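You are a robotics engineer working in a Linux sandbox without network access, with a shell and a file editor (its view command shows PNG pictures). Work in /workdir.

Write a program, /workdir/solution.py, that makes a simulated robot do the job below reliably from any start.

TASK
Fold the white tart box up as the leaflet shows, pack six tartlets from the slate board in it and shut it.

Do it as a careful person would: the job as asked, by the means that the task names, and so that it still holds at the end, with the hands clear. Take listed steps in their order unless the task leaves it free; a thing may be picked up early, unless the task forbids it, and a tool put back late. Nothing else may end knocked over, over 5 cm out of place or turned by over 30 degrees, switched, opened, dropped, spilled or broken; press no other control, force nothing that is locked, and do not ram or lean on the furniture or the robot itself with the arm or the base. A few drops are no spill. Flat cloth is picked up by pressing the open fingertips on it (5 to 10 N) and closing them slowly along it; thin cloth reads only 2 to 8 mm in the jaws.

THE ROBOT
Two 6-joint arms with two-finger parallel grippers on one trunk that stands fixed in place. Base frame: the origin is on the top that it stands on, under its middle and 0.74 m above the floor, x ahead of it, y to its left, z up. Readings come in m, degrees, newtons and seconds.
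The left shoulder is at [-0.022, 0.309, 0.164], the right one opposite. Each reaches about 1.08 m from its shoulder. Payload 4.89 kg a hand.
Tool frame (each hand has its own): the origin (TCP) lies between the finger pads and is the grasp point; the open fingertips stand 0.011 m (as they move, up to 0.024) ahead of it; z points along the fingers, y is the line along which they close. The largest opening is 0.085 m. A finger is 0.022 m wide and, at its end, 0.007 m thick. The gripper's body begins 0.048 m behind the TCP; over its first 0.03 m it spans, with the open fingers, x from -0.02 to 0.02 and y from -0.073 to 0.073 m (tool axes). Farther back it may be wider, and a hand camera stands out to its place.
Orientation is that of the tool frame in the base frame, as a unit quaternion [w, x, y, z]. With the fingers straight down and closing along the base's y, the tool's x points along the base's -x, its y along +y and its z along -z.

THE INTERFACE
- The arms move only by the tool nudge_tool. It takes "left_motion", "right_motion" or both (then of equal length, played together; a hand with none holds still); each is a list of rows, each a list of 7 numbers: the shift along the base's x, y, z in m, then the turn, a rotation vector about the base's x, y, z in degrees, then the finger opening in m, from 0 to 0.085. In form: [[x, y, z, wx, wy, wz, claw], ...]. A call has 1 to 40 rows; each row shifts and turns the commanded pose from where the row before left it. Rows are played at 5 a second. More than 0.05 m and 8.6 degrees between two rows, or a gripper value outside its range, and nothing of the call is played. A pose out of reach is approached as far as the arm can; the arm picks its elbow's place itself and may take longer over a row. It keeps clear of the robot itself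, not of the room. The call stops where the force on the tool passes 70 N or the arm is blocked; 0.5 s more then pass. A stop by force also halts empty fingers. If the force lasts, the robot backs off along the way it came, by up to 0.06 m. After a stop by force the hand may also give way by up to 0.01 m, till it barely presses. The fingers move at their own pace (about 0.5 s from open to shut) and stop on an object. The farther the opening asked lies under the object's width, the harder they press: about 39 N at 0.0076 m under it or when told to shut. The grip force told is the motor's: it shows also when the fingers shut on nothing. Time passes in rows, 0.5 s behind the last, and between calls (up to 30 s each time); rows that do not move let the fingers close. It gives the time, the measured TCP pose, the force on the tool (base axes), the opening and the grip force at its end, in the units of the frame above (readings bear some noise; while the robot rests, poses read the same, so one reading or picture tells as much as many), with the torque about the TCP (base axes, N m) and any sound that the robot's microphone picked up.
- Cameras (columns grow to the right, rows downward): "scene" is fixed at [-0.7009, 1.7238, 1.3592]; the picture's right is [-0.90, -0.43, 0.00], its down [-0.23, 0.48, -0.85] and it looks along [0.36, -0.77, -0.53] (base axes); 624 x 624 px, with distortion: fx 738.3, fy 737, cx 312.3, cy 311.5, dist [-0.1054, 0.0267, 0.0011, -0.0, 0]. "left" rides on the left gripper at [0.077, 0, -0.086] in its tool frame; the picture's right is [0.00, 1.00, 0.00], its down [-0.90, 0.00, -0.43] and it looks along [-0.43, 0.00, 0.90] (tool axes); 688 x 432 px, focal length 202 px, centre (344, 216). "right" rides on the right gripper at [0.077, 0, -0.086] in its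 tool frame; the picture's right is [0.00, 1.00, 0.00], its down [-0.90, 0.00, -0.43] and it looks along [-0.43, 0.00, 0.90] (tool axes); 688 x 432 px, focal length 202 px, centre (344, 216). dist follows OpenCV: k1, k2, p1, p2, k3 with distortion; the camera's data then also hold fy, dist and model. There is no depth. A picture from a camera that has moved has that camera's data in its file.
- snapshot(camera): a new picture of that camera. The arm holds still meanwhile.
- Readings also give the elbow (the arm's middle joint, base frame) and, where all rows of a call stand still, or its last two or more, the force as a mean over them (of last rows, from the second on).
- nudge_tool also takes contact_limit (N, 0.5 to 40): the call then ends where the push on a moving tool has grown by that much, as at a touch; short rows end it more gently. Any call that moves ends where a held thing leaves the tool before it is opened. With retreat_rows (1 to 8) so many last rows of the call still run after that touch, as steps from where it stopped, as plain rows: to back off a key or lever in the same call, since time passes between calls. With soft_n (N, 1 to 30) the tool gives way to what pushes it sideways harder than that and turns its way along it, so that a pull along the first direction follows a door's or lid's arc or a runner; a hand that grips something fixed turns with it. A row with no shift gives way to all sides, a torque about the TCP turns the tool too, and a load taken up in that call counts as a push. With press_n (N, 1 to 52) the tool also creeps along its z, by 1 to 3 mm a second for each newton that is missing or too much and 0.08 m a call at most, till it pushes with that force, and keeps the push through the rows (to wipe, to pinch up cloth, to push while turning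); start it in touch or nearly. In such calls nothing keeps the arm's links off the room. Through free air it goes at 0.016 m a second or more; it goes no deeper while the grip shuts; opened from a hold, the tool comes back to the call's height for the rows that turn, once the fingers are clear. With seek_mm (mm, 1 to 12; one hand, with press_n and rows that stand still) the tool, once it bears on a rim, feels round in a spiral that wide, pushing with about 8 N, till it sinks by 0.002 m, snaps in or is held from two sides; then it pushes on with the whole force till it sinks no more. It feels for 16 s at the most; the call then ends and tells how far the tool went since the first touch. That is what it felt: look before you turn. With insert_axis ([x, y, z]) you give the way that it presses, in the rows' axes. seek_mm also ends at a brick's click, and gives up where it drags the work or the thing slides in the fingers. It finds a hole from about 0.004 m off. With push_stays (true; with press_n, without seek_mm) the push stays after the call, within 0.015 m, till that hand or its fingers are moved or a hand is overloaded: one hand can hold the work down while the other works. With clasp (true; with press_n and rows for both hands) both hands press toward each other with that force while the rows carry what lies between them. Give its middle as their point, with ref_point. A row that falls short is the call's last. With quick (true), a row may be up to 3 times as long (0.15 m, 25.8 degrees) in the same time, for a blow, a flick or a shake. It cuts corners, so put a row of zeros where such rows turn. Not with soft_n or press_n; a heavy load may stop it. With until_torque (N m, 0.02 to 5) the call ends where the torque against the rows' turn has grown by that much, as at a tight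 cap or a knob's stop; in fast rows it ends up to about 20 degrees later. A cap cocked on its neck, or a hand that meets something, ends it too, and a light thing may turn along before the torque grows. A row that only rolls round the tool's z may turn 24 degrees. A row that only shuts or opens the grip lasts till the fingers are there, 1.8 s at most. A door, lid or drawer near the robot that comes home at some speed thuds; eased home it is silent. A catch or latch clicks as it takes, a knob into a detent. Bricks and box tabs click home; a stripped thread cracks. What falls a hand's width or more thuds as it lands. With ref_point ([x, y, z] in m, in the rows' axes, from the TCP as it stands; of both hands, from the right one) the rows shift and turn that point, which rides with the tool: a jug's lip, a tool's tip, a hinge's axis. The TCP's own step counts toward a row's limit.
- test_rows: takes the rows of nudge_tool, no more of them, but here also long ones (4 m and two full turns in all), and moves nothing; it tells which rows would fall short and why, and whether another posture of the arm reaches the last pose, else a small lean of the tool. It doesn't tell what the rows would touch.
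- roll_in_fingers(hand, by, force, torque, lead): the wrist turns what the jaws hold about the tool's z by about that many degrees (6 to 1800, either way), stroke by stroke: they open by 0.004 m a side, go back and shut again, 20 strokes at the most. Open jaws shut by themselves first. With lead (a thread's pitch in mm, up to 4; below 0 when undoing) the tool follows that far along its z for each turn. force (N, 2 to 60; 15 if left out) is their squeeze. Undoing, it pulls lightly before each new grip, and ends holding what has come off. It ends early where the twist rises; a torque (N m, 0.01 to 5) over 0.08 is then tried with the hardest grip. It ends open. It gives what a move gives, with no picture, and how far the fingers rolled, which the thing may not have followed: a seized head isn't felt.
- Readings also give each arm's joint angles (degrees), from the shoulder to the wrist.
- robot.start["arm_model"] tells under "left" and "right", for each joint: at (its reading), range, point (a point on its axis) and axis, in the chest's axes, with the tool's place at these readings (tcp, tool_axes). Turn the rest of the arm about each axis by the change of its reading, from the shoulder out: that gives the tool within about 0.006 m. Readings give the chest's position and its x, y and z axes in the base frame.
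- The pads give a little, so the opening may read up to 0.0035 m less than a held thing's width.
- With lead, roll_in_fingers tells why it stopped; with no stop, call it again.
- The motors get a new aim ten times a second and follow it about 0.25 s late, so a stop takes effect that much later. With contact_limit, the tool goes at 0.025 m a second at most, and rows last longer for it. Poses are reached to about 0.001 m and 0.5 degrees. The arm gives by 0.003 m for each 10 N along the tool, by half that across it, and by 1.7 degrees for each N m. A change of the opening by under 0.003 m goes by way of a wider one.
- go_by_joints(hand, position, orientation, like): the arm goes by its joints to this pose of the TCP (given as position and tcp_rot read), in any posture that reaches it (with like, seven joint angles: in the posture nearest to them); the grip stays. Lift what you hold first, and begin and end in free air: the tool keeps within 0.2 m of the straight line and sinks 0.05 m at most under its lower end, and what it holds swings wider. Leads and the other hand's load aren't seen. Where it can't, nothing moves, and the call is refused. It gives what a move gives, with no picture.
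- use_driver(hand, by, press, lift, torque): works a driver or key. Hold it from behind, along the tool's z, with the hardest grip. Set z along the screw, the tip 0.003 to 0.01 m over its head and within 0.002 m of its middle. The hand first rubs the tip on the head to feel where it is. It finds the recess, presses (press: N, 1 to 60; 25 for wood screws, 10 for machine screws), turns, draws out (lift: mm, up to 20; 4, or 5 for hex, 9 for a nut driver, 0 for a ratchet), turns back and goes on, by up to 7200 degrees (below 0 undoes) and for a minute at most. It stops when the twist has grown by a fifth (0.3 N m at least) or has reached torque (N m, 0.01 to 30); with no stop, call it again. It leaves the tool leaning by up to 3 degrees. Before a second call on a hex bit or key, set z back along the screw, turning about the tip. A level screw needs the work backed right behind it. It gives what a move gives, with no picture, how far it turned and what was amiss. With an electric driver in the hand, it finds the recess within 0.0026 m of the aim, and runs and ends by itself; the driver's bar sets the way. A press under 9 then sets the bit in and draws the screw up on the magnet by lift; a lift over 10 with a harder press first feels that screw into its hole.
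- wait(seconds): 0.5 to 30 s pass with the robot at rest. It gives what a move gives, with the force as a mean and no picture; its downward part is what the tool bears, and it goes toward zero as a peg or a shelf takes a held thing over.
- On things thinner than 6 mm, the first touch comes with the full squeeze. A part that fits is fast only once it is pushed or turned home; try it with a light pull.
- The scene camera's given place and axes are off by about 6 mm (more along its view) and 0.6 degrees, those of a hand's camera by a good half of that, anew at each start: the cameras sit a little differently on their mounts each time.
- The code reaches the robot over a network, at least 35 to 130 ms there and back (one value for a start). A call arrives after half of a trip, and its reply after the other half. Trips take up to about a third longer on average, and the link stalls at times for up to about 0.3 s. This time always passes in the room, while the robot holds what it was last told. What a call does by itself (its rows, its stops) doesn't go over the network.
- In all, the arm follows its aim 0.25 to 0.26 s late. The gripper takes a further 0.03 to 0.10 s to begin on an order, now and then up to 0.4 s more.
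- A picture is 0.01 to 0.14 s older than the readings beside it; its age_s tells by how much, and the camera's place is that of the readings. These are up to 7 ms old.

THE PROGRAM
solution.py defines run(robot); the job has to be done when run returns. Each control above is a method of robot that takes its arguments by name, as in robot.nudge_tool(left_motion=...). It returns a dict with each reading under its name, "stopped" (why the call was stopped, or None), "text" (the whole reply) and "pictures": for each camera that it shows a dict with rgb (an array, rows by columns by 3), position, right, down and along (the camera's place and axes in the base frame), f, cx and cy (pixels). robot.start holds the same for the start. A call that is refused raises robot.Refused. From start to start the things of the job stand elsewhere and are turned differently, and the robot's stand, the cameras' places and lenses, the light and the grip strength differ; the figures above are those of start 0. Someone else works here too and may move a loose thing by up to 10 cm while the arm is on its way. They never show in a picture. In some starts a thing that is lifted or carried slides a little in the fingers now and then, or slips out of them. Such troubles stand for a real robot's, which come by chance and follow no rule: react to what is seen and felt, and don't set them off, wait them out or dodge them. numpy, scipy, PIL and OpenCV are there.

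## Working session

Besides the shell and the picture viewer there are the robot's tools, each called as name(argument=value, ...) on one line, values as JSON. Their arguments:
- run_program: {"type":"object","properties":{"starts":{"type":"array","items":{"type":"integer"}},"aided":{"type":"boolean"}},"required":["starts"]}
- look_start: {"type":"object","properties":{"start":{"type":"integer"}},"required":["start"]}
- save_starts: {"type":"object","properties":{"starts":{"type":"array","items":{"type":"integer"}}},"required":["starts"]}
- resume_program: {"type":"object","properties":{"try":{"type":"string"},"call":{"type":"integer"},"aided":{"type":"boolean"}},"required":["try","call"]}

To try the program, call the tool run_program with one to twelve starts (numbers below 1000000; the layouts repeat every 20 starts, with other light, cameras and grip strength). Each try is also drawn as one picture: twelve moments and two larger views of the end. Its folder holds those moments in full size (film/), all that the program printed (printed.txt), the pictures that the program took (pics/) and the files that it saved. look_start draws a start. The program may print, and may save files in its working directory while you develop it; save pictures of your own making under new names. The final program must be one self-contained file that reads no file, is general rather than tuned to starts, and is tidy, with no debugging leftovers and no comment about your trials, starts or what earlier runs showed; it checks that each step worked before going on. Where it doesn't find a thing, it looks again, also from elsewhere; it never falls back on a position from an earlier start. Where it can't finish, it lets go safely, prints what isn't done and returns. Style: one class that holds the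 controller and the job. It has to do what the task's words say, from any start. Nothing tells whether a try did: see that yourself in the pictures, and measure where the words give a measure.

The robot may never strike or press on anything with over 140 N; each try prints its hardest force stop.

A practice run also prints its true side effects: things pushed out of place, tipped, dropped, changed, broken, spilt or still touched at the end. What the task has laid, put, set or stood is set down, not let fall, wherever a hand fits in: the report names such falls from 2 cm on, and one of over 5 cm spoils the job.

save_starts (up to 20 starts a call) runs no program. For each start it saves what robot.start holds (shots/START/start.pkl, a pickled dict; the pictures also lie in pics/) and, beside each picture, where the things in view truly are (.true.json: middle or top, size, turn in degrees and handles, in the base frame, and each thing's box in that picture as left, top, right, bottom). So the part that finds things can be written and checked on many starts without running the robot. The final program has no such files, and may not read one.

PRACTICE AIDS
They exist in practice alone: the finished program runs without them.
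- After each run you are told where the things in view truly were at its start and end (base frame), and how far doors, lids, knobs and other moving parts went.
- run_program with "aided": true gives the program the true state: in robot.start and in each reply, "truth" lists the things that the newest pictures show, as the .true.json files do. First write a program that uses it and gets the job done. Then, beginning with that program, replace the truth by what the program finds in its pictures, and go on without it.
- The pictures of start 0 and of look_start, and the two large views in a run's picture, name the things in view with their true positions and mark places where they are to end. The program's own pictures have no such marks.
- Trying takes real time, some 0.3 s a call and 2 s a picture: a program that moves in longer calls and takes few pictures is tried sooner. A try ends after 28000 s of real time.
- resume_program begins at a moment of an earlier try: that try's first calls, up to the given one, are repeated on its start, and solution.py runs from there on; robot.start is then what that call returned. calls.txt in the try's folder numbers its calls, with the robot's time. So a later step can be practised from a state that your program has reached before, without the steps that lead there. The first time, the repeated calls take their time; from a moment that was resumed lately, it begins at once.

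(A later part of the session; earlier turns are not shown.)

```bash
cd /workdir; python3 -c "
import pickle,json
for i in range(20):
    d=pickle.load(open(f'shots/{i}/start.pkl','rb'))
    T={}
    for c in ('scene','left','right'):
        for t in json.load(open(f'shots/{i}/pics/000_{c}.true.json'))['things']:
            t.pop('box',None)
            T[json.dumps(t)]=t
    print(i,'L',d['left_position'],'R',d['right_position'],'chest',d['chest position'],d['chest axes'][0], 'base',d['arm_model']['left']['point'][0],d['arm_model']['right']['point'][0],'cam',d['pictures']['scene']['position'])
    n=0
    for t in T.values():
        if t['name']=='tartlet': n+=1; continue
        print('    ',t)
    print('    tartlets',n,[t.get('centre',t.get('top'))[:2] for t in T.values() if t['name']=='tartlet'],[t['size'] for t in T.values() if t['name']=='tartlet'][:1])
"
```

```text
0 L [0.5505, -0.1084, 0.2603] R [0.4727, -0.5835, 0.3236] chest [0.0001, 0.0, 0.164] [1.0, 0.0, 0.0] base [0.06, 0.42, 0.0] [0.06, -0.42, 0.0] cam [-0.7009  1.7238  1.3592]
     {'name': 'white tart box', 'centre': [0.087, 0.157, 0.002], 'size': [0.213, 0.163, 0.003], 'yaw': -10.0, 'tilt': 0, 'foot_top_z': [0.0, 0.003]}
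     {'name': 'tart box leaflet', 'centre': [0.411, 0.098, 0.133], 'size': [0.42, 0.193, 0.265], 'yaw': -89.0, 'tilt': 0, 'foot_top_z': [0.0, 0.265]}
    tartlets 5 [[0.091, -0.274], [0.123, -0.203], [0.164, -0.307], [0.196, -0.236], [0.155, -0.132]] [[0.048, 0.047, 0.018]]
1 L [0.4722, -0.0474, 0.281] R [0.5199, -0.6165, 0.2729] chest [0.0001, 0.0001, 0.1639] [1.0, 0.0, 0.0] base [0.06, 0.42, 0.0] [0.06, -0.42, 0.0] cam [-0.4456 -0.6623  0.8764]
     {'name': 'white tart box', 'centre': [0.157, 0.199, 0.002], 'size': [0.213, 0.163, 0.003], 'yaw': -21.0, 'tilt': 0, 'foot_top_z': [0.0, 0.003]}
     {'name': 'white tart box inside', 'top': [0.157, 0.201, 0.003], 'size': [0.186, 0.126], 'yaw': -21.0}
     {'name': 'tart box leaflet', 'centre': [0.468, 0.132, 0.133], 'size': [0.42, 0.193, 0.265], 'yaw': -105.0, 'tilt': 0, 'foot_top_z': [0.0, 0.265]}
     {'name': 'white tart box right front ear', 'centre': [0.238, 0.053, 0.002], 'handles': [[0.226, 0.034, 0.002]], 'moves': 'turns', 'axis': [-0.93, 0.36, 0.0], 'pivot': [0.249, 0.08, 0.002], 'now': -0.0, 'shut_open': [90.0, 0.0]}
     {'name': 'white tart box right side', 'centre': [0.277, 0.153, 0.002], 'moves': 'turns', 'axis': [-0.36, -0.93, 0.0], 'pivot': [0.256, 0.161, 0.002], 'now': 0.0, 'shut_open': [90.0, 0.0]}
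     {'name': 'white tart box right back ear', 'centre': [0.314, 0.25, 0.002], 'handles': [[0.317, 0.269, 0.002]], 'moves': 'turns', 'axis': [0.93, -0.36, 0.0], 'pivot': [0.306, 0.226, 0.002], 'now': 0.0, 'shut_open': [90.0, 0.0]}
    tartlets 4 [[0.057, -0.235], [0.129, -0.264], [0.087, -0.16], [0.159, -0.19]] [[0.048, 0.047, 0.018]]
2 L [0.3844, -0.0561, 0.2543] R [0.4797, -0.6041, 0.2407] chest [-0.0002, -0.0002, 0.1639] [1.0, 0.0, 0.0] base [0.06, 0.42, 0.0] [0.06, -0.42, 0.0] cam [-0.9507 -0.6488  0.9291]
     {'name': 'white tart box', 'centre': [0.143, 0.156, 0.002], 'size': [0.213, 0.163, 0.003], 'yaw': 10.0, 'tilt': 0, 'foot_top_z': [0.0, 0.003]}
     {'name': 'white tart box inside', 'top': [0.142, 0.158, 0.003], 'size': [0.186, 0.126], 'yaw': 10.0}
     {'name': 'tart box leaflet', 'centre': [0.455, 0.104, 0.133], 'size': [0.42, 0.193, 0.265], 'yaw': -106.0, 'tilt': 0, 'foot_top_z': [0.0, 0.265]}
     {'name': 'white tart box right front ear', 'centre': [0.289, 0.074, 0.002], 'handles': [[0.289, 0.052, 0.002]], 'moves': 'turns', 'axis': [-0.98, -0.18, 0.0], 'pivot': [0.284, 0.103, 0.002], 'now': -0.0, 'shut_open': [90.0, 0.0]}
     {'name': 'white tart box inner wall', 'centre': [0.171, 0.003, 0.002], 'handles': [[0.173, -0.011, 0.002]], 'moves': 'turns', 'axis': [-0.98, -0.18, 0.0], 'pivot': [0.167, 0.025, 0.002], 'now': 0.0, 'shut_open': [90.0, 0.0]}
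     {'name': 'white tart box wall top', 'centre': [0.166, 0.028, 0.002], 'moves': 'turns', 'axis': [-0.98, -0.18, 0.0], 'pivot': [0.165, 0.032, 0.002], 'now': -0.0, 'shut_open': [90.0, 0.0]}
     {'name': 'white tart box front wall', 'centre': [0.161, 0.054, 0.002], 'moves': 'turns', 'axis': [-0.98, -0.18, 0.0], 'pivot': [0.157, 0.076, 0.002], 'now': -0.0, 'shut_open': [90.0, 0.0]}
     {'name': 'white tart box right side', 'centre': [0.27, 0.179, 0.002], 'moves': 'turns', 'axis': [0.18, -0.98, 0.0], 'pivot': [0.247, 0.175, 0.002], 'now': 0.0, 'shut_open': [90.0, 0.0]}
     {'name': 'slate board', 'centre': [0.093, -0.181, 0.006], 'size': [0.16, 0.24, 0.012], 'yaw': -91.0, 'tilt': 0, 'foot_top_z': [0.0, 0.012]}
     {'name': 'white tart box right back ear', 'centre': [0.251, 0.281, 0.002], 'handles': [[0.243, 0.299, 0.002]], 'moves': 'turns', 'axis': [0.98, 0.18, 0.0], 'pivot': [0.256, 0.256, 0.002], 'now': 0.0, 'shut_open': [90.0, 0.0]}
    tartlets 6 [[0.014, -0.22], [0.093, -0.141], [0.092, -0.221], [0.171, -0.142], [0.17, -0.222], [0.015, -0.14]] [[0.048, 0.047, 0.018]]
3 L [0.466, -0.0895, 0.2923] R [0.3027, -0.776, 0.3205] chest [-0.0001, 0.0, 0.1639] [1.0, 0.0, 0.0] base [0.06, 0.42, 0.0] [0.06, -0.42, 0.0] cam [-0.6173 -0.7568  1.2917]
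     {'name': 'white tart box', 'centre': [0.054, 0.173, 0.002], 'size': [0.213, 0.163, 0.003], 'yaw': 10.0, 'tilt': 0, 'foot_top_z': [0.0, 0.003]}
     {'name': 'white tart box inside', 'top': [0.054, 0.175, 0.003], 'size': [0.186, 0.126], 'yaw': 10.0}
     {'name': 'tart box leaflet', 'centre': [0.38, 0.124, 0.133], 'size': [0.42, 0.193, 0.265], 'yaw': -96.0, 'tilt': 0, 'foot_top_z': [0.0, 0.265]}
     {'name': 'white tart box right front ear', 'centre': [0.2, 0.089, 0.002], 'handles': [[0.199, 0.067, 0.002]], 'moves': 'turns', 'axis': [-0.99, -0.17, 0.0], 'pivot': [0.196, 0.118, 0.002], 'now': -0.0, 'shut_open': [90.0, 0.0]}
    tartlets 6 [[0.081, -0.132], [0.157, -0.116], [0.174, -0.194], [0.098, -0.211], [0.022, -0.227], [0.005, -0.149]] [[0.048, 0.047, 0.018]]
4 L [0.5599, 0.0337, 0.3285] R [0.4744, -0.533, 0.2599] chest [-0.0, 0.0001, 0.1641] [1.0, 0.0, 0.0] base [0.06, 0.42, 0.0] [0.06, -0.42, 0.0] cam [-0.8908  1.9555  0.6412]
     {'name': 'white tart box', 'centre': [0.15, 0.184, 0.002], 'size': [0.213, 0.163, 0.003], 'yaw': -12.0, 'tilt': 0, 'foot_top_z': [0.0, 0.003]}
     {'name': 'tart box leaflet', 'centre': [0.506, 0.126, 0.133], 'size': [0.42, 0.193, 0.265], 'yaw': -88.0, 'tilt': 0, 'foot_top_z': [0.0, 0.265]}
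    tartlets 0 [] []
5 L [0.4771, 0.4527, 0.3173] R [0.3856, 0.0473, 0.3012] chest [0.0001, 0.0001, 0.1641] [1.0, -0.0004, 0.0] base [0.06, 0.42, 0.0] [0.06, -0.42, 0.0] cam [0.9366 1.0382 1.3631]
     {'name': 'white tart box', 'centre': [0.198, -0.152, 0.002], 'size': [0.213, 0.163, 0.003], 'yaw': -148.0, 'tilt': 0, 'foot_top_z': [0.0, 0.003]}
     {'name': 'white tart box inside', 'top': [0.199, -0.153, 0.003], 'size': [0.186, 0.126], 'yaw': -148.0}
     {'name': 'white tart box left front ear', 'centre': [0.25, 0.008, 0.002], 'handles': [[0.23, 0.021, 0.002]], 'moves': 'turns', 'axis': [0.84, 0.54, 0.0], 'pivot': [0.266, -0.016, 0.002], 'now': -0.0, 'shut_open': [90.0, 0.0]}
     {'name': 'white tart box left side', 'centre': [0.307, -0.083, 0.002], 'moves': 'turns', 'axis': [0.54, -0.84, 0.0], 'pivot': [0.288, -0.095, 0.002], 'now': 0.0, 'shut_open': [90.0, 0.0]}
     {'name': 'white tart box left back ear', 'centre': [0.363, -0.17, 0.002], 'handles': [[0.365, -0.191, 0.002]], 'moves': 'turns', 'axis': [-0.84, -0.54, 0.0], 'pivot': [0.35, -0.148, 0.002], 'now': 0.0, 'shut_open': [90.0, 0.0]}
     {'name': 'slate board', 'centre': [0.157, 0.194, 0.006], 'size': [0.16, 0.24, 0.012], 'yaw': -124.0, 'tilt': 0, 'foot_top_z': [0.0, 0.012]}
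     {'name': 'white tart box front wall', 'centre': [0.142, -0.064, 0.002], 'moves': 'turns', 'axis': [0.84, 0.54, 0.0], 'pivot': [0.154, -0.083, 0.002], 'now': -0.0, 'shut_open': [90.0, 0.0]}
     {'name': 'white tart box wall top', 'centre': [0.128, -0.042, 0.002], 'moves': 'turns', 'axis': [0.84, 0.54, 0.0], 'pivot': [0.13, -0.045, 0.002], 'now': -0.0, 'shut_open': [90.0, 0.0]}
     {'name': 'white tart box inner wall', 'centre': [0.115, -0.02, 0.002], 'handles': [[0.107, -0.008, 0.002]], 'moves': 'turns', 'axis': [0.84, 0.54, 0.0], 'pivot': [0.127, -0.039, 0.002], 'now': 0.0, 'shut_open': [90.0, 0.0]}
     {'name': 'white tart box left lid wing', 'centre': [0.409, -0.262, 0.002], 'handles': [[0.425, -0.264, 0.002]], 'moves': 'turns', 'axis': [0.54, -0.84, 0.0], 'pivot': [0.393, -0.269, 0.002], 'now': 0.0, 'shut_open': [90.0, 0.0]}
     {'name': 'white tart box back wall', 'centre': [0.254, -0.24, 0.002], 'moves': 'turns', 'axis': [-0.84, -0.54, 0.0], 'pivot': [0.242, -0.221, 0.002], 'now': -0.0, 'shut_open': [90.0, 0.0]}
    tartlets 5 [[0.135, 0.16], [0.244, 0.183], [0.115, 0.27], [0.179, 0.227], [0.2, 0.117]] [[0.048, 0.047, 0.018]]
6 L [0.4746, -0.0164, 0.2432] R [0.3097, -0.7819, 0.2915] chest [0.0001, 0.0001, 0.164] [1.0, 0.0, 0.0] base [0.06, 0.42, 0.0] [0.06, -0.42, 0.0] cam [-1.573   0.6467  1.515 ]
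     {'name': 'white tart box', 'centre': [0.124, 0.158, 0.002], 'size': [0.213, 0.163, 0.003], 'yaw': 8.0, 'tilt': 0, 'foot_top_z': [0.0, 0.003]}
     {'name': 'white tart box inside', 'top': [0.124, 0.16, 0.003], 'size': [0.186, 0.126], 'yaw': 8.0}
     {'name': 'tart box leaflet', 'centre': [0.448, 0.161, 0.133], 'size': [0.42, 0.193, 0.265], 'yaw': -71.0, 'tilt': 0, 'foot_top_z': [0.0, 0.265]}
     {'name': 'white tart box right front ear', 'centre': [0.266, 0.069, 0.002], 'handles': [[0.265, 0.046, 0.002]], 'moves': 'turns', 'axis': [-0.99, -0.13, 0.0], 'pivot': [0.263, 0.097, 0.002], 'now': -0.0, 'shut_open': [90.0, 0.0]}
     {'name': 'white tart box right side', 'centre': [0.252, 0.175, 0.002], 'moves': 'turns', 'axis': [0.13, -0.99, 0.0], 'pivot': [0.23, 0.172, 0.002], 'now': 0.0, 'shut_open': [90.0, 0.0]}
     {'name': 'white tart box inner wall', 'centre': [0.144, 0.004, 0.002], 'handles': [[0.146, -0.01, 0.002]], 'moves': 'turns', 'axis': [-0.99, -0.13, 0.0], 'pivot': [0.142, 0.026, 0.002], 'now': 0.0, 'shut_open': [90.0, 0.0]}
     {'name': 'white tart box wall top', 'centre': [0.141, 0.029, 0.002], 'moves': 'turns', 'axis': [-0.99, -0.13, 0.0], 'pivot': [0.141, 0.032, 0.002], 'now': -0.0, 'shut_open': [90.0, 0.0]}
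     {'name': 'slate board', 'centre': [0.227, -0.255, 0.006], 'size': [0.16, 0.24, 0.012], 'yaw': 5.0, 'tilt': 0, 'foot_top_z': [0.0, 0.012]}
     {'name': 'white tart box front wall', 'centre': [0.138, 0.055, 0.002], 'moves': 'turns', 'axis': [-0.99, -0.13, 0.0], 'pivot': [0.135, 0.077, 0.002], 'now': -0.0, 'shut_open': [90.0, 0.0]}
    tartlets 6 [[0.179, -0.181], [0.266, -0.251], [0.187, -0.259], [0.274, -0.328], [0.194, -0.336], [0.259, -0.173]] [[0.048, 0.047, 0.018]]
7 L [0.47, 0.4943, 0.2467] R [0.5611, -0.0014, 0.2407] chest [0.0001, -0.0, 0.1639] [1.0, -0.0004, 0.0] base [0.06, 0.42, 0.0] [0.06, -0.42, 0.0] cam [0.7884 0.607  0.7427]
     {'name': 'white tart box', 'centre': [0.221, -0.149, 0.002], 'size': [0.213, 0.163, 0.003], 'yaw': 168.0, 'tilt': 0, 'foot_top_z': [0.0, 0.003]}
     {'name': 'white tart box inside', 'top': [0.221, -0.151, 0.003], 'size': [0.186, 0.126], 'yaw': 168.0}
     {'name': 'white tart box left front ear', 'centre': [0.369, -0.071, 0.002], 'handles': [[0.365, -0.048, 0.002]], 'moves': 'turns', 'axis': [0.98, -0.21, 0.0], 'pivot': [0.364, -0.099, 0.002], 'now': -0.0, 'shut_open': [90.0, 0.0]}
     {'name': 'white tart box left side', 'centre': [0.347, -0.176, 0.002], 'moves': 'turns', 'axis': [-0.21, -0.98, 0.0], 'pivot': [0.325, -0.171, 0.002], 'now': 0.0, 'shut_open': [90.0, 0.0]}
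     {'name': 'white tart box inner wall', 'centre': [0.253, 0.003, 0.002], 'handles': [[0.256, 0.017, 0.002]], 'moves': 'turns', 'axis': [0.98, -0.21, 0.0], 'pivot': [0.249, -0.018, 0.002], 'now': 0.0, 'shut_open': [90.0, 0.0]}
     {'name': 'white tart box wall top', 'centre': [0.248, -0.022, 0.002], 'moves': 'turns', 'axis': [0.98, -0.21, 0.0], 'pivot': [0.247, -0.025, 0.002], 'now': -0.0, 'shut_open': [90.0, 0.0]}
     {'name': 'white tart box front wall', 'centre': [0.243, -0.047, 0.002], 'moves': 'turns', 'axis': [0.98, -0.21, 0.0], 'pivot': [0.238, -0.069, 0.002], 'now': -0.0, 'shut_open': [90.0, 0.0]}
     {'name': 'white tart box left back ear', 'centre': [0.326, -0.277, 0.002], 'handles': [[0.313, -0.294, 0.002]], 'moves': 'turns', 'axis': [-0.98, 0.21, 0.0], 'pivot': [0.332, -0.252, 0.002], 'now': 0.0, 'shut_open': [90.0, 0.0]}
    tartlets 6 [[0.084, 0.201], [0.162, 0.2], [0.083, 0.121], [0.239, 0.12], [0.24, 0.2], [0.161, 0.12]] [[0.048, 0.047, 0.018]]
8 L [0.5586, -0.053, 0.3041] R [0.5188, -0.5554, 0.33] chest [0.0, 0.0001, 0.164] [1.0, 0.0, 0.0] base [0.06, 0.42, 0.0] [0.06, -0.42, 0.0] cam [-0.5455 -1.0084  0.8362]
     {'name': 'white tart box', 'centre': [0.148, 0.172, 0.002], 'size': [0.213, 0.163, 0.003], 'yaw': -8.0, 'tilt': 0, 'foot_top_z': [0.0, 0.003]}
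     {'name': 'tart box leaflet', 'centre': [0.424, 0.191, 0.133], 'size': [0.42, 0.193, 0.265], 'yaw': -96.0, 'tilt': 0, 'foot_top_z': [0.0, 0.265]}
     {'name': 'white tart box right front ear', 'centre': [0.26, 0.048, 0.002], 'handles': [[0.253, 0.027, 0.002]], 'moves': 'turns', 'axis': [-0.99, 0.14, 0.0], 'pivot': [0.265, 0.076, 0.002], 'now': -0.0, 'shut_open': [90.0, 0.0]}
    tartlets 3 [[0.197, -0.122], [0.151, -0.224], [0.122, -0.151]] [[0.048, 0.047, 0.018]]
9 L [0.4185, 0.4319, 0.2425] R [0.4688, 0.0742, 0.2333] chest [-0.0001, -0.0002, 0.164] [1.0, -0.0004, 0.0] base [0.06, 0.42, 0.0] [0.06, -0.42, 0.0] cam [0.691  0.5393 0.8189]
     {'name': 'white tart box', 'centre': [0.058, -0.185, 0.002], 'size': [0.213, 0.163, 0.003], 'yaw': 167.0, 'tilt': 0, 'foot_top_z': [0.0, 0.003]}
     {'name': 'white tart box inside', 'top': [0.057, -0.187, 0.003], 'size': [0.186, 0.126], 'yaw': 167.0}
     {'name': 'white tart box left front ear', 'centre': [0.208, -0.111, 0.002], 'handles': [[0.204, -0.087, 0.002]], 'moves': 'turns', 'axis': [0.97, -0.23, 0.0], 'pivot': [0.202, -0.139, 0.002], 'now': -0.0, 'shut_open': [90.0, 0.0]}
     {'name': 'slate board', 'centre': [0.129, 0.176, 0.006], 'size': [0.16, 0.24, 0.012], 'yaw': 101.0, 'tilt': 0, 'foot_top_z': [0.0, 0.012]}
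    tartlets 6 [[0.137, 0.137], [0.045, 0.2], [0.06, 0.121], [0.213, 0.152], [0.197, 0.23], [0.121, 0.215]] [[0.048, 0.047, 0.018]]
10 L [0.4723, -0.048, 0.2561] R [0.3138, -0.7864, 0.2636] chest [-0.0, 0.0, 0.1641] [1.0, 0.0, 0.0] base [0.06, 0.42, 0.0] [0.06, -0.42, 0.0] cam [-0.3916 -0.964   0.7395]
     {'name': 'white tart box', 'centre': [0.159, 0.144, 0.002], 'size': [0.213, 0.163, 0.003], 'yaw': 9.0, 'tilt': 0, 'foot_top_z': [0.0, 0.003]}
     {'name': 'white tart box inside', 'top': [0.159, 0.146, 0.003], 'size': [0.186, 0.126], 'yaw': 9.0}
     {'name': 'tart box leaflet', 'centre': [0.465, 0.204, 0.133], 'size': [0.42, 0.193, 0.265], 'yaw': -90.0, 'tilt': 0, 'foot_top_z': [0.0, 0.265]}
     {'name': 'white tart box right front ear', 'centre': [0.304, 0.06, 0.002], 'handles': [[0.303, 0.037, 0.002]], 'moves': 'turns', 'axis': [-0.99, -0.16, 0.0], 'pivot': [0.3, 0.088, 0.002], 'now': -0.0, 'shut_open': [90.0, 0.0]}
     {'name': 'white tart box right side', 'centre': [0.287, 0.165, 0.002], 'moves': 'turns', 'axis': [0.16, -0.99, 0.0], 'pivot': [0.264, 0.161, 0.002], 'now': 0.0, 'shut_open': [90.0, 0.0]}
     {'name': 'white tart box inner wall', 'centre': [0.185, -0.01, 0.002], 'handles': [[0.187, -0.024, 0.002]], 'moves': 'turns', 'axis': [-0.99, -0.16, 0.0], 'pivot': [0.181, 0.012, 0.002], 'now': 0.0, 'shut_open': [90.0, 0.0]}
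     {'name': 'white tart box wall top', 'centre': [0.181, 0.015, 0.002], 'moves': 'turns', 'axis': [-0.99, -0.16, 0.0], 'pivot': [0.18, 0.019, 0.002], 'now': -0.0, 'shut_open': [90.0, 0.0]}
     {'name': 'white tart box front wall', 'centre': [0.176, 0.041, 0.002], 'moves': 'turns', 'axis': [-0.99, -0.16, 0.0], 'pivot': [0.173, 0.063, 0.002], 'now': -0.0, 'shut_open': [90.0, 0.0]}
    tartlets 5 [[0.073, -0.162], [0.142, -0.126], [0.003, -0.198], [0.109, -0.233], [0.04, -0.269]] [[0.048, 0.047, 0.018]]
11 L [0.4659, -0.0915, 0.2459] R [0.4658, -0.5194, 0.3408] chest [0.0001, 0.0001, 0.1639] [1.0, 0.0, 0.0] base [0.06, 0.42, 0.0] [0.06, -0.42, 0.0] cam [-0.1063 -0.0078  0.83  ]
     {'name': 'white tart box', 'centre': [0.188, 0.133, 0.002], 'size': [0.213, 0.163, 0.003], 'yaw': 9.0, 'tilt': 0, 'foot_top_z': [0.0, 0.003]}
     {'name': 'white tart box inside', 'top': [0.188, 0.135, 0.003], 'size': [0.186, 0.126], 'yaw': 9.0}
     {'name': 'tart box leaflet', 'centre': [0.506, 0.109, 0.133], 'size': [0.42, 0.193, 0.265], 'yaw': -94.0, 'tilt': 0, 'foot_top_z': [0.0, 0.265]}
     {'name': 'white tart box right front ear', 'centre': [0.332, 0.047, 0.002], 'handles': [[0.331, 0.024, 0.002]], 'moves': 'turns', 'axis': [-0.99, -0.15, 0.0], 'pivot': [0.328, 0.075, 0.002], 'now': -0.0, 'shut_open': [90.0, 0.0]}
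     {'name': 'white tart box inner wall', 'centre': [0.212, -0.02, 0.002], 'handles': [[0.214, -0.034, 0.002]], 'moves': 'turns', 'axis': [-0.99, -0.15, 0.0], 'pivot': [0.208, 0.001, 0.002], 'now': 0.0, 'shut_open': [90.0, 0.0]}
     {'name': 'white tart box wall top', 'centre': [0.208, 0.005, 0.002], 'moves': 'turns', 'axis': [-0.99, -0.15, 0.0], 'pivot': [0.207, 0.008, 0.002], 'now': -0.0, 'shut_open': [90.0, 0.0]}
     {'name': 'white tart box right side', 'centre': [0.316, 0.153, 0.002], 'moves': 'turns', 'axis': [0.15, -0.99, 0.0], 'pivot': [0.293, 0.149, 0.002], 'now': 0.0, 'shut_open': [90.0, 0.0]}
     {'name': 'white tart box front wall', 'centre': [0.204, 0.03, 0.002], 'moves': 'turns', 'axis': [-0.99, -0.15, 0.0], 'pivot': [0.2, 0.053, 0.002], 'now': -0.0, 'shut_open': [90.0, 0.0]}
     {'name': 'slate board', 'centre': [0.154, -0.213, 0.006], 'size': [0.16, 0.24, 0.012], 'yaw': 33.0, 'tilt': 0, 'foot_top_z': [0.0, 0.012]}
    tartlets 5 [[0.079, -0.169], [0.121, -0.235], [0.23, -0.257], [0.188, -0.192], [0.146, -0.126]] [[0.048, 0.047, 0.018]]
12 L [0.4741, -0.0267, 0.2441] R [0.5309, -0.5523, 0.3115] chest [0.0001, -0.0, 0.1639] [1.0, 0.0, 0.0] base [0.06, 0.42, 0.0] [0.06, -0.42, 0.0] cam [-0.1151 -0.1701  1.2002]
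     {'name': 'white tart box', 'centre': [0.183, 0.138, 0.002], 'size': [0.213, 0.163, 0.003], 'yaw': 10.0, 'tilt': 0, 'foot_top_z': [0.0, 0.003]}
     {'name': 'white tart box inside', 'top': [0.183, 0.14, 0.003], 'size': [0.186, 0.126], 'yaw': 10.0}
     {'name': 'tart box leaflet', 'centre': [0.465, 0.075, 0.133], 'size': [0.42, 0.193, 0.265], 'yaw': -89.0, 'tilt': 0, 'foot_top_z': [0.0, 0.265]}
     {'name': 'white tart box right front ear', 'centre': [0.329, 0.056, 0.002], 'handles': [[0.329, 0.033, 0.002]], 'moves': 'turns', 'axis': [-0.98, -0.18, 0.0], 'pivot': [0.325, 0.084, 0.002], 'now': -0.0, 'shut_open': [90.0, 0.0]}
     {'name': 'white tart box right side', 'centre': [0.31, 0.161, 0.002], 'moves': 'turns', 'axis': [0.18, -0.98, 0.0], 'pivot': [0.288, 0.157, 0.002], 'now': 0.0, 'shut_open': [90.0, 0.0]}
     {'name': 'white tart box inner wall', 'centre': [0.211, -0.015, 0.002], 'handles': [[0.213, -0.029, 0.002]], 'moves': 'turns', 'axis': [-0.98, -0.18, 0.0], 'pivot': [0.207, 0.007, 0.002], 'now': 0.0, 'shut_open': [90.0, 0.0]}
     {'name': 'white tart box wall top', 'centre': [0.206, 0.01, 0.002], 'moves': 'turns', 'axis': [-0.98, -0.18, 0.0], 'pivot': [0.206, 0.013, 0.002], 'now': -0.0, 'shut_open': [90.0, 0.0]}
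     {'name': 'white tart box front wall', 'centre': [0.202, 0.035, 0.002], 'moves': 'turns', 'axis': [-0.98, -0.18, 0.0], 'pivot': [0.198, 0.058, 0.002], 'now': -0.0, 'shut_open': [90.0, 0.0]}
     {'name': 'white tart box right back ear', 'centre': [0.292, 0.263, 0.002], 'handles': [[0.284, 0.281, 0.002]], 'moves': 'turns', 'axis': [0.98, 0.18, 0.0], 'pivot': [0.297, 0.238, 0.002], 'now': 0.0, 'shut_open': [90.0, 0.0]}
     {'name': 'slate board', 'centre': [0.155, -0.18, 0.006], 'size': [0.16, 0.24, 0.012], 'yaw': -68.0, 'tilt': 0, 'foot_top_z': [0.0, 0.012]}
    tartlets 6 [[0.212, -0.113], [0.14, -0.143], [0.242, -0.187], [0.17, -0.217], [0.098, -0.246], [0.067, -0.172]] [[0.048, 0.047, 0.018]]
13 L [0.3866, -0.0381, 0.2386] R [0.3142, -0.7869, 0.2713] chest [0.0001, -0.0001, 0.164] [1.0, 0.0, 0.0] base [0.06, 0.42, 0.0] [0.06, -0.42, 0.0] cam [-0.6414 -0.7679  1.2814]
     {'name': 'white tart box', 'centre': [0.066, 0.167, 0.002], 'size': [0.213, 0.163, 0.003], 'yaw': -11.0, 'tilt': 0, 'foot_top_z': [0.0, 0.003]}
     {'name': 'white tart box inside', 'top': [0.066, 0.169, 0.003], 'size': [0.186, 0.126], 'yaw': -11.0}
     {'name': 'tart box leaflet', 'centre': [0.451, 0.106, 0.133], 'size': [0.42, 0.193, 0.265], 'yaw': -95.0, 'tilt': 0, 'foot_top_z': [0.0, 0.265]}
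     {'name': 'white tart box right front ear', 'centre': [0.171, 0.037, 0.002], 'handles': [[0.163, 0.016, 0.002]], 'moves': 'turns', 'axis': [-0.98, 0.2, 0.0], 'pivot': [0.178, 0.065, 0.002], 'now': -0.0, 'shut_open': [90.0, 0.0]}
     {'name': 'white tart box right side', 'centre': [0.192, 0.142, 0.002], 'moves': 'turns', 'axis': [-0.2, -0.98, 0.0], 'pivot': [0.17, 0.146, 0.002], 'now': 0.0, 'shut_open': [90.0, 0.0]}
     {'name': 'slate board', 'centre': [0.147, -0.192, 0.006], 'size': [0.16, 0.24, 0.012], 'yaw': -79.0, 'tilt': 0, 'foot_top_z': [0.0, 0.012]}
     {'name': 'white tart box right back ear', 'centre': [0.213, 0.243, 0.002], 'handles': [[0.212, 0.263, 0.002]], 'moves': 'turns', 'axis': [0.98, -0.2, 0.0], 'pivot': [0.209, 0.218, 0.002], 'now': 0.0, 'shut_open': [90.0, 0.0]}
     {'name': 'white tart box wall top', 'centre': [0.04, 0.04, 0.002], 'moves': 'turns', 'axis': [-0.98, 0.2, 0.0], 'pivot': [0.041, 0.043, 0.002], 'now': -0.0, 'shut_open': [90.0, 0.0]}
     {'name': 'white tart box inner wall', 'centre': [0.035, 0.015, 0.002], 'handles': [[0.032, 0.001, 0.002]], 'moves': 'turns', 'axis': [-0.98, 0.2, 0.0], 'pivot': [0.04, 0.037, 0.002], 'now': 0.0, 'shut_open': [90.0, 0.0]}
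     {'name': 'white tart box front wall', 'centre': [0.045, 0.065, 0.002], 'moves': 'turns', 'axis': [-0.98, 0.2, 0.0], 'pivot': [0.05, 0.087, 0.002], 'now': -0.0, 'shut_open': [90.0, 0.0]}
    tartlets 6 [[0.216, -0.138], [0.231, -0.216], [0.155, -0.231], [0.078, -0.246], [0.063, -0.167], [0.14, -0.152]] [[0.048, 0.047, 0.018]]
14 L [0.474, -0.0259, 0.2854] R [0.4522, -0.4908, 0.2549] chest [-0.0001, -0.0, 0.164] [1.0, 0.0, 0.0] base [0.06, 0.42, 0.0] [0.06, -0.42, 0.0] cam [-0.5541  1.0985  0.6774]
     {'name': 'white tart box', 'centre': [0.064, 0.187, 0.002], 'size': [0.213, 0.163, 0.003], 'yaw': 5.0, 'tilt': 0, 'foot_top_z': [0.0, 0.003]}
     {'name': 'white tart box inside', 'top': [0.064, 0.188, 0.003], 'size': [0.186, 0.126], 'yaw': 5.0}
     {'name': 'tart box leaflet', 'centre': [0.397, 0.228, 0.133], 'size': [0.42, 0.193, 0.265], 'yaw': -92.0, 'tilt': 0, 'foot_top_z': [0.0, 0.265]}
     {'name': 'slate board', 'centre': [0.243, -0.181, 0.006], 'size': [0.16, 0.24, 0.012], 'yaw': 77.0, 'tilt': 0, 'foot_top_z': [0.0, 0.012]}
    tartlets 6 [[0.253, -0.142], [0.31, -0.238], [0.329, -0.16], [0.158, -0.202], [0.177, -0.124], [0.234, -0.22]] [[0.048, 0.047, 0.018]]
15 L [0.3131, 0.7851, 0.2449] R [0.4734, 0.0378, 0.2901] chest [-0.0, 0.0001, 0.1639] [1.0, -0.0004, 0.0] base [0.06, 0.42, 0.0] [0.06, -0.42, 0.0] cam [0.8841 0.7381 0.8428]
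     {'name': 'white tart box', 'centre': [0.033, -0.199, 0.002], 'size': [0.213, 0.163, 0.003], 'yaw': 168.0, 'tilt': 0, 'foot_top_z': [0.0, 0.003]}
     {'name': 'white tart box inside', 'top': [0.033, -0.201, 0.003], 'size': [0.186, 0.126], 'yaw': 168.0}
     {'name': 'white tart box left front ear', 'centre': [0.181, -0.121, 0.002], 'handles': [[0.177, -0.098, 0.002]], 'moves': 'turns', 'axis': [0.98, -0.21, 0.0], 'pivot': [0.176, -0.15, 0.002], 'now': -0.0, 'shut_open': [90.0, 0.0]}
    tartlets 4 [[0.122, 0.123], [0.049, 0.157], [0.155, 0.194], [0.187, 0.265]] [[0.048, 0.047, 0.018]]
16 L [0.3865, -0.0384, 0.318] R [0.415, -0.6391, 0.2365] chest [0.0, 0.0001, 0.164] [1.0, 0.0, 0.0] base [0.06, 0.42, 0.0] [0.06, -0.42, 0.0] cam [-0.1278 -0.1525  1.2027]
     {'name': 'white tart box', 'centre': [0.177, 0.167, 0.002], 'size': [0.213, 0.163, 0.003], 'yaw': -9.0, 'tilt': 0, 'foot_top_z': [0.0, 0.003]}
     {'name': 'white tart box inside', 'top': [0.177, 0.169, 0.003], 'size': [0.186, 0.126], 'yaw': -9.0}
     {'name': 'tart box leaflet', 'centre': [0.489, 0.089, 0.133], 'size': [0.42, 0.193, 0.265], 'yaw': -82.0, 'tilt': 0, 'foot_top_z': [0.0, 0.265]}
     {'name': 'white tart box right front ear', 'centre': [0.286, 0.041, 0.002], 'handles': [[0.279, 0.019, 0.002]], 'moves': 'turns', 'axis': [-0.99, 0.16, 0.0], 'pivot': [0.292, 0.069, 0.002], 'now': -0.0, 'shut_open': [90.0, 0.0]}
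     {'name': 'white tart box right side', 'centre': [0.304, 0.146, 0.002], 'moves': 'turns', 'axis': [-0.16, -0.99, 0.0], 'pivot': [0.282, 0.15, 0.002], 'now': 0.0, 'shut_open': [90.0, 0.0]}
     {'name': 'white tart box inner wall', 'centre': [0.151, 0.014, 0.002], 'handles': [[0.149, 0.0, 0.002]], 'moves': 'turns', 'axis': [-0.99, 0.16, 0.0], 'pivot': [0.155, 0.035, 0.002], 'now': 0.0, 'shut_open': [90.0, 0.0]}
     {'name': 'white tart box wall top', 'centre': [0.155, 0.039, 0.002], 'moves': 'turns', 'axis': [-0.99, 0.16, 0.0], 'pivot': [0.156, 0.042, 0.002], 'now': -0.0, 'shut_open': [90.0, 0.0]}
     {'name': 'white tart box front wall', 'centre': [0.16, 0.064, 0.002], 'moves': 'turns', 'axis': [-0.99, 0.16, 0.0], 'pivot': [0.163, 0.087, 0.002], 'now': -0.0, 'shut_open': [90.0, 0.0]}
     {'name': 'slate board', 'centre': [0.163, -0.223, 0.006], 'size': [0.16, 0.24, 0.012], 'yaw': -124.0, 'tilt': 0, 'foot_top_z': [0.0, 0.012]}
     {'name': 'white tart box right back ear', 'centre': [0.321, 0.248, 0.002], 'handles': [[0.32, 0.268, 0.002]], 'moves': 'turns', 'axis': [0.99, -0.16, 0.0], 'pivot': [0.318, 0.223, 0.002], 'now': 0.0, 'shut_open': [90.0, 0.0]}
    tartlets 6 [[0.25, -0.234], [0.204, -0.3], [0.14, -0.256], [0.185, -0.19], [0.076, -0.212], [0.121, -0.146]] [[0.048, 0.047, 0.018]]
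17 L [0.5589, 0.0485, 0.3296] R [0.524, -0.5788, 0.299] chest [0.0, -0.0001, 0.1642] [1.0, 0.0, 0.0] base [0.06, 0.42, 0.0] [0.06, -0.42, 0.0] cam [-0.3191  0.2047  1.5079]
     {'name': 'white tart box', 'centre': [0.075, 0.191, 0.002], 'size': [0.213, 0.163, 0.003], 'yaw': 6.0, 'tilt': 0, 'foot_top_z': [0.0, 0.003]}
     {'name': 'white tart box inside', 'top': [0.075, 0.192, 0.003], 'size': [0.186, 0.126], 'yaw': 6.0}
     {'name': 'tart box leaflet', 'centre': [0.514, 0.126, 0.133], 'size': [0.42, 0.193, 0.265], 'yaw': -88.0, 'tilt': 0, 'foot_top_z': [0.0, 0.265]}
    tartlets 5 [[0.193, -0.184], [0.182, -0.105], [0.271, -0.172], [0.105, -0.116], [0.259, -0.093]] [[0.048, 0.047, 0.018]]
18 L [0.561, 0.0044, 0.3363] R [0.4385, -0.4141, 0.2443] chest [0.0001, 0.0, 0.1642] [1.0, 0.0, 0.0] base [0.06, 0.42, 0.0] [0.06, -0.42, 0.0] cam [-0.0421 -0.0939  1.0924]
     {'name': 'white tart box', 'centre': [0.103, 0.169, 0.002], 'size': [0.213, 0.163, 0.003], 'yaw': -9.0, 'tilt': 0, 'foot_top_z': [0.0, 0.003]}
     {'name': 'white tart box inside', 'top': [0.103, 0.171, 0.003], 'size': [0.186, 0.126], 'yaw': -9.0}
     {'name': 'tart box leaflet', 'centre': [0.512, 0.021, 0.133], 'size': [0.42, 0.193, 0.265], 'yaw': -93.0, 'tilt': 0, 'foot_top_z': [0.0, 0.265]}
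     {'name': 'slate board', 'centre': [0.172, -0.175, 0.006], 'size': [0.16, 0.24, 0.012], 'yaw': 78.0, 'tilt': 0, 'foot_top_z': [0.0, 0.012]}
    tartlets 6 [[0.104, -0.119], [0.163, -0.214], [0.18, -0.136], [0.087, -0.197], [0.256, -0.152], [0.24, -0.23]] [[0.048, 0.047, 0.018]]
19 L [0.5612, 0.0012, 0.3361] R [0.5364, -0.5779, 0.2431] chest [-0.0001, -0.0001, 0.1641] [1.0, 0.0, 0.0] base [0.06, 0.42, 0.0] [0.06, -0.42, 0.0] cam [-0.4912 -0.8118  1.1947]
     {'name': 'white tart box', 'centre': [0.153, 0.152, 0.002], 'size': [0.213, 0.163, 0.003], 'yaw': -4.0, 'tilt': 0, 'foot_top_z': [0.0, 0.003]}
     {'name': 'white tart box inside', 'top': [0.153, 0.154, 0.003], 'size': [0.186, 0.126], 'yaw': -4.0}
     {'name': 'tart box leaflet', 'centre': [0.415, 0.105, 0.133], 'size': [0.42, 0.193, 0.265], 'yaw': -92.0, 'tilt': 0, 'foot_top_z': [0.0, 0.265]}
     {'name': 'white tart box right front ear', 'centre': [0.275, 0.038, 0.002], 'handles': [[0.269, 0.016, 0.002]], 'moves': 'turns', 'axis': [-1.0, 0.06, 0.0], 'pivot': [0.277, 0.066, 0.002], 'now': -0.0, 'shut_open': [90.0, 0.0]}
    tartlets 6 [[0.188, -0.186], [0.189, -0.106], [0.11, -0.185], [0.032, -0.183], [0.112, -0.105], [0.034, -0.103]] [[0.048, 0.047, 0.018]]
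```

```bash
cd /workdir; python3 -c "
from PIL import Image
im=Image.open('shots/18/pics/000_scene.png').convert('RGB')
im.resize((1560,1560),Image.LANCZOS).save('/tmp/a.png')
im=Image.open('shots/7/pics/000_scene.png').convert('RGB')
im.resize((1560,1560),Image.LANCZOS).save('/tmp/b.png')
"
```

```text
(no output)
```

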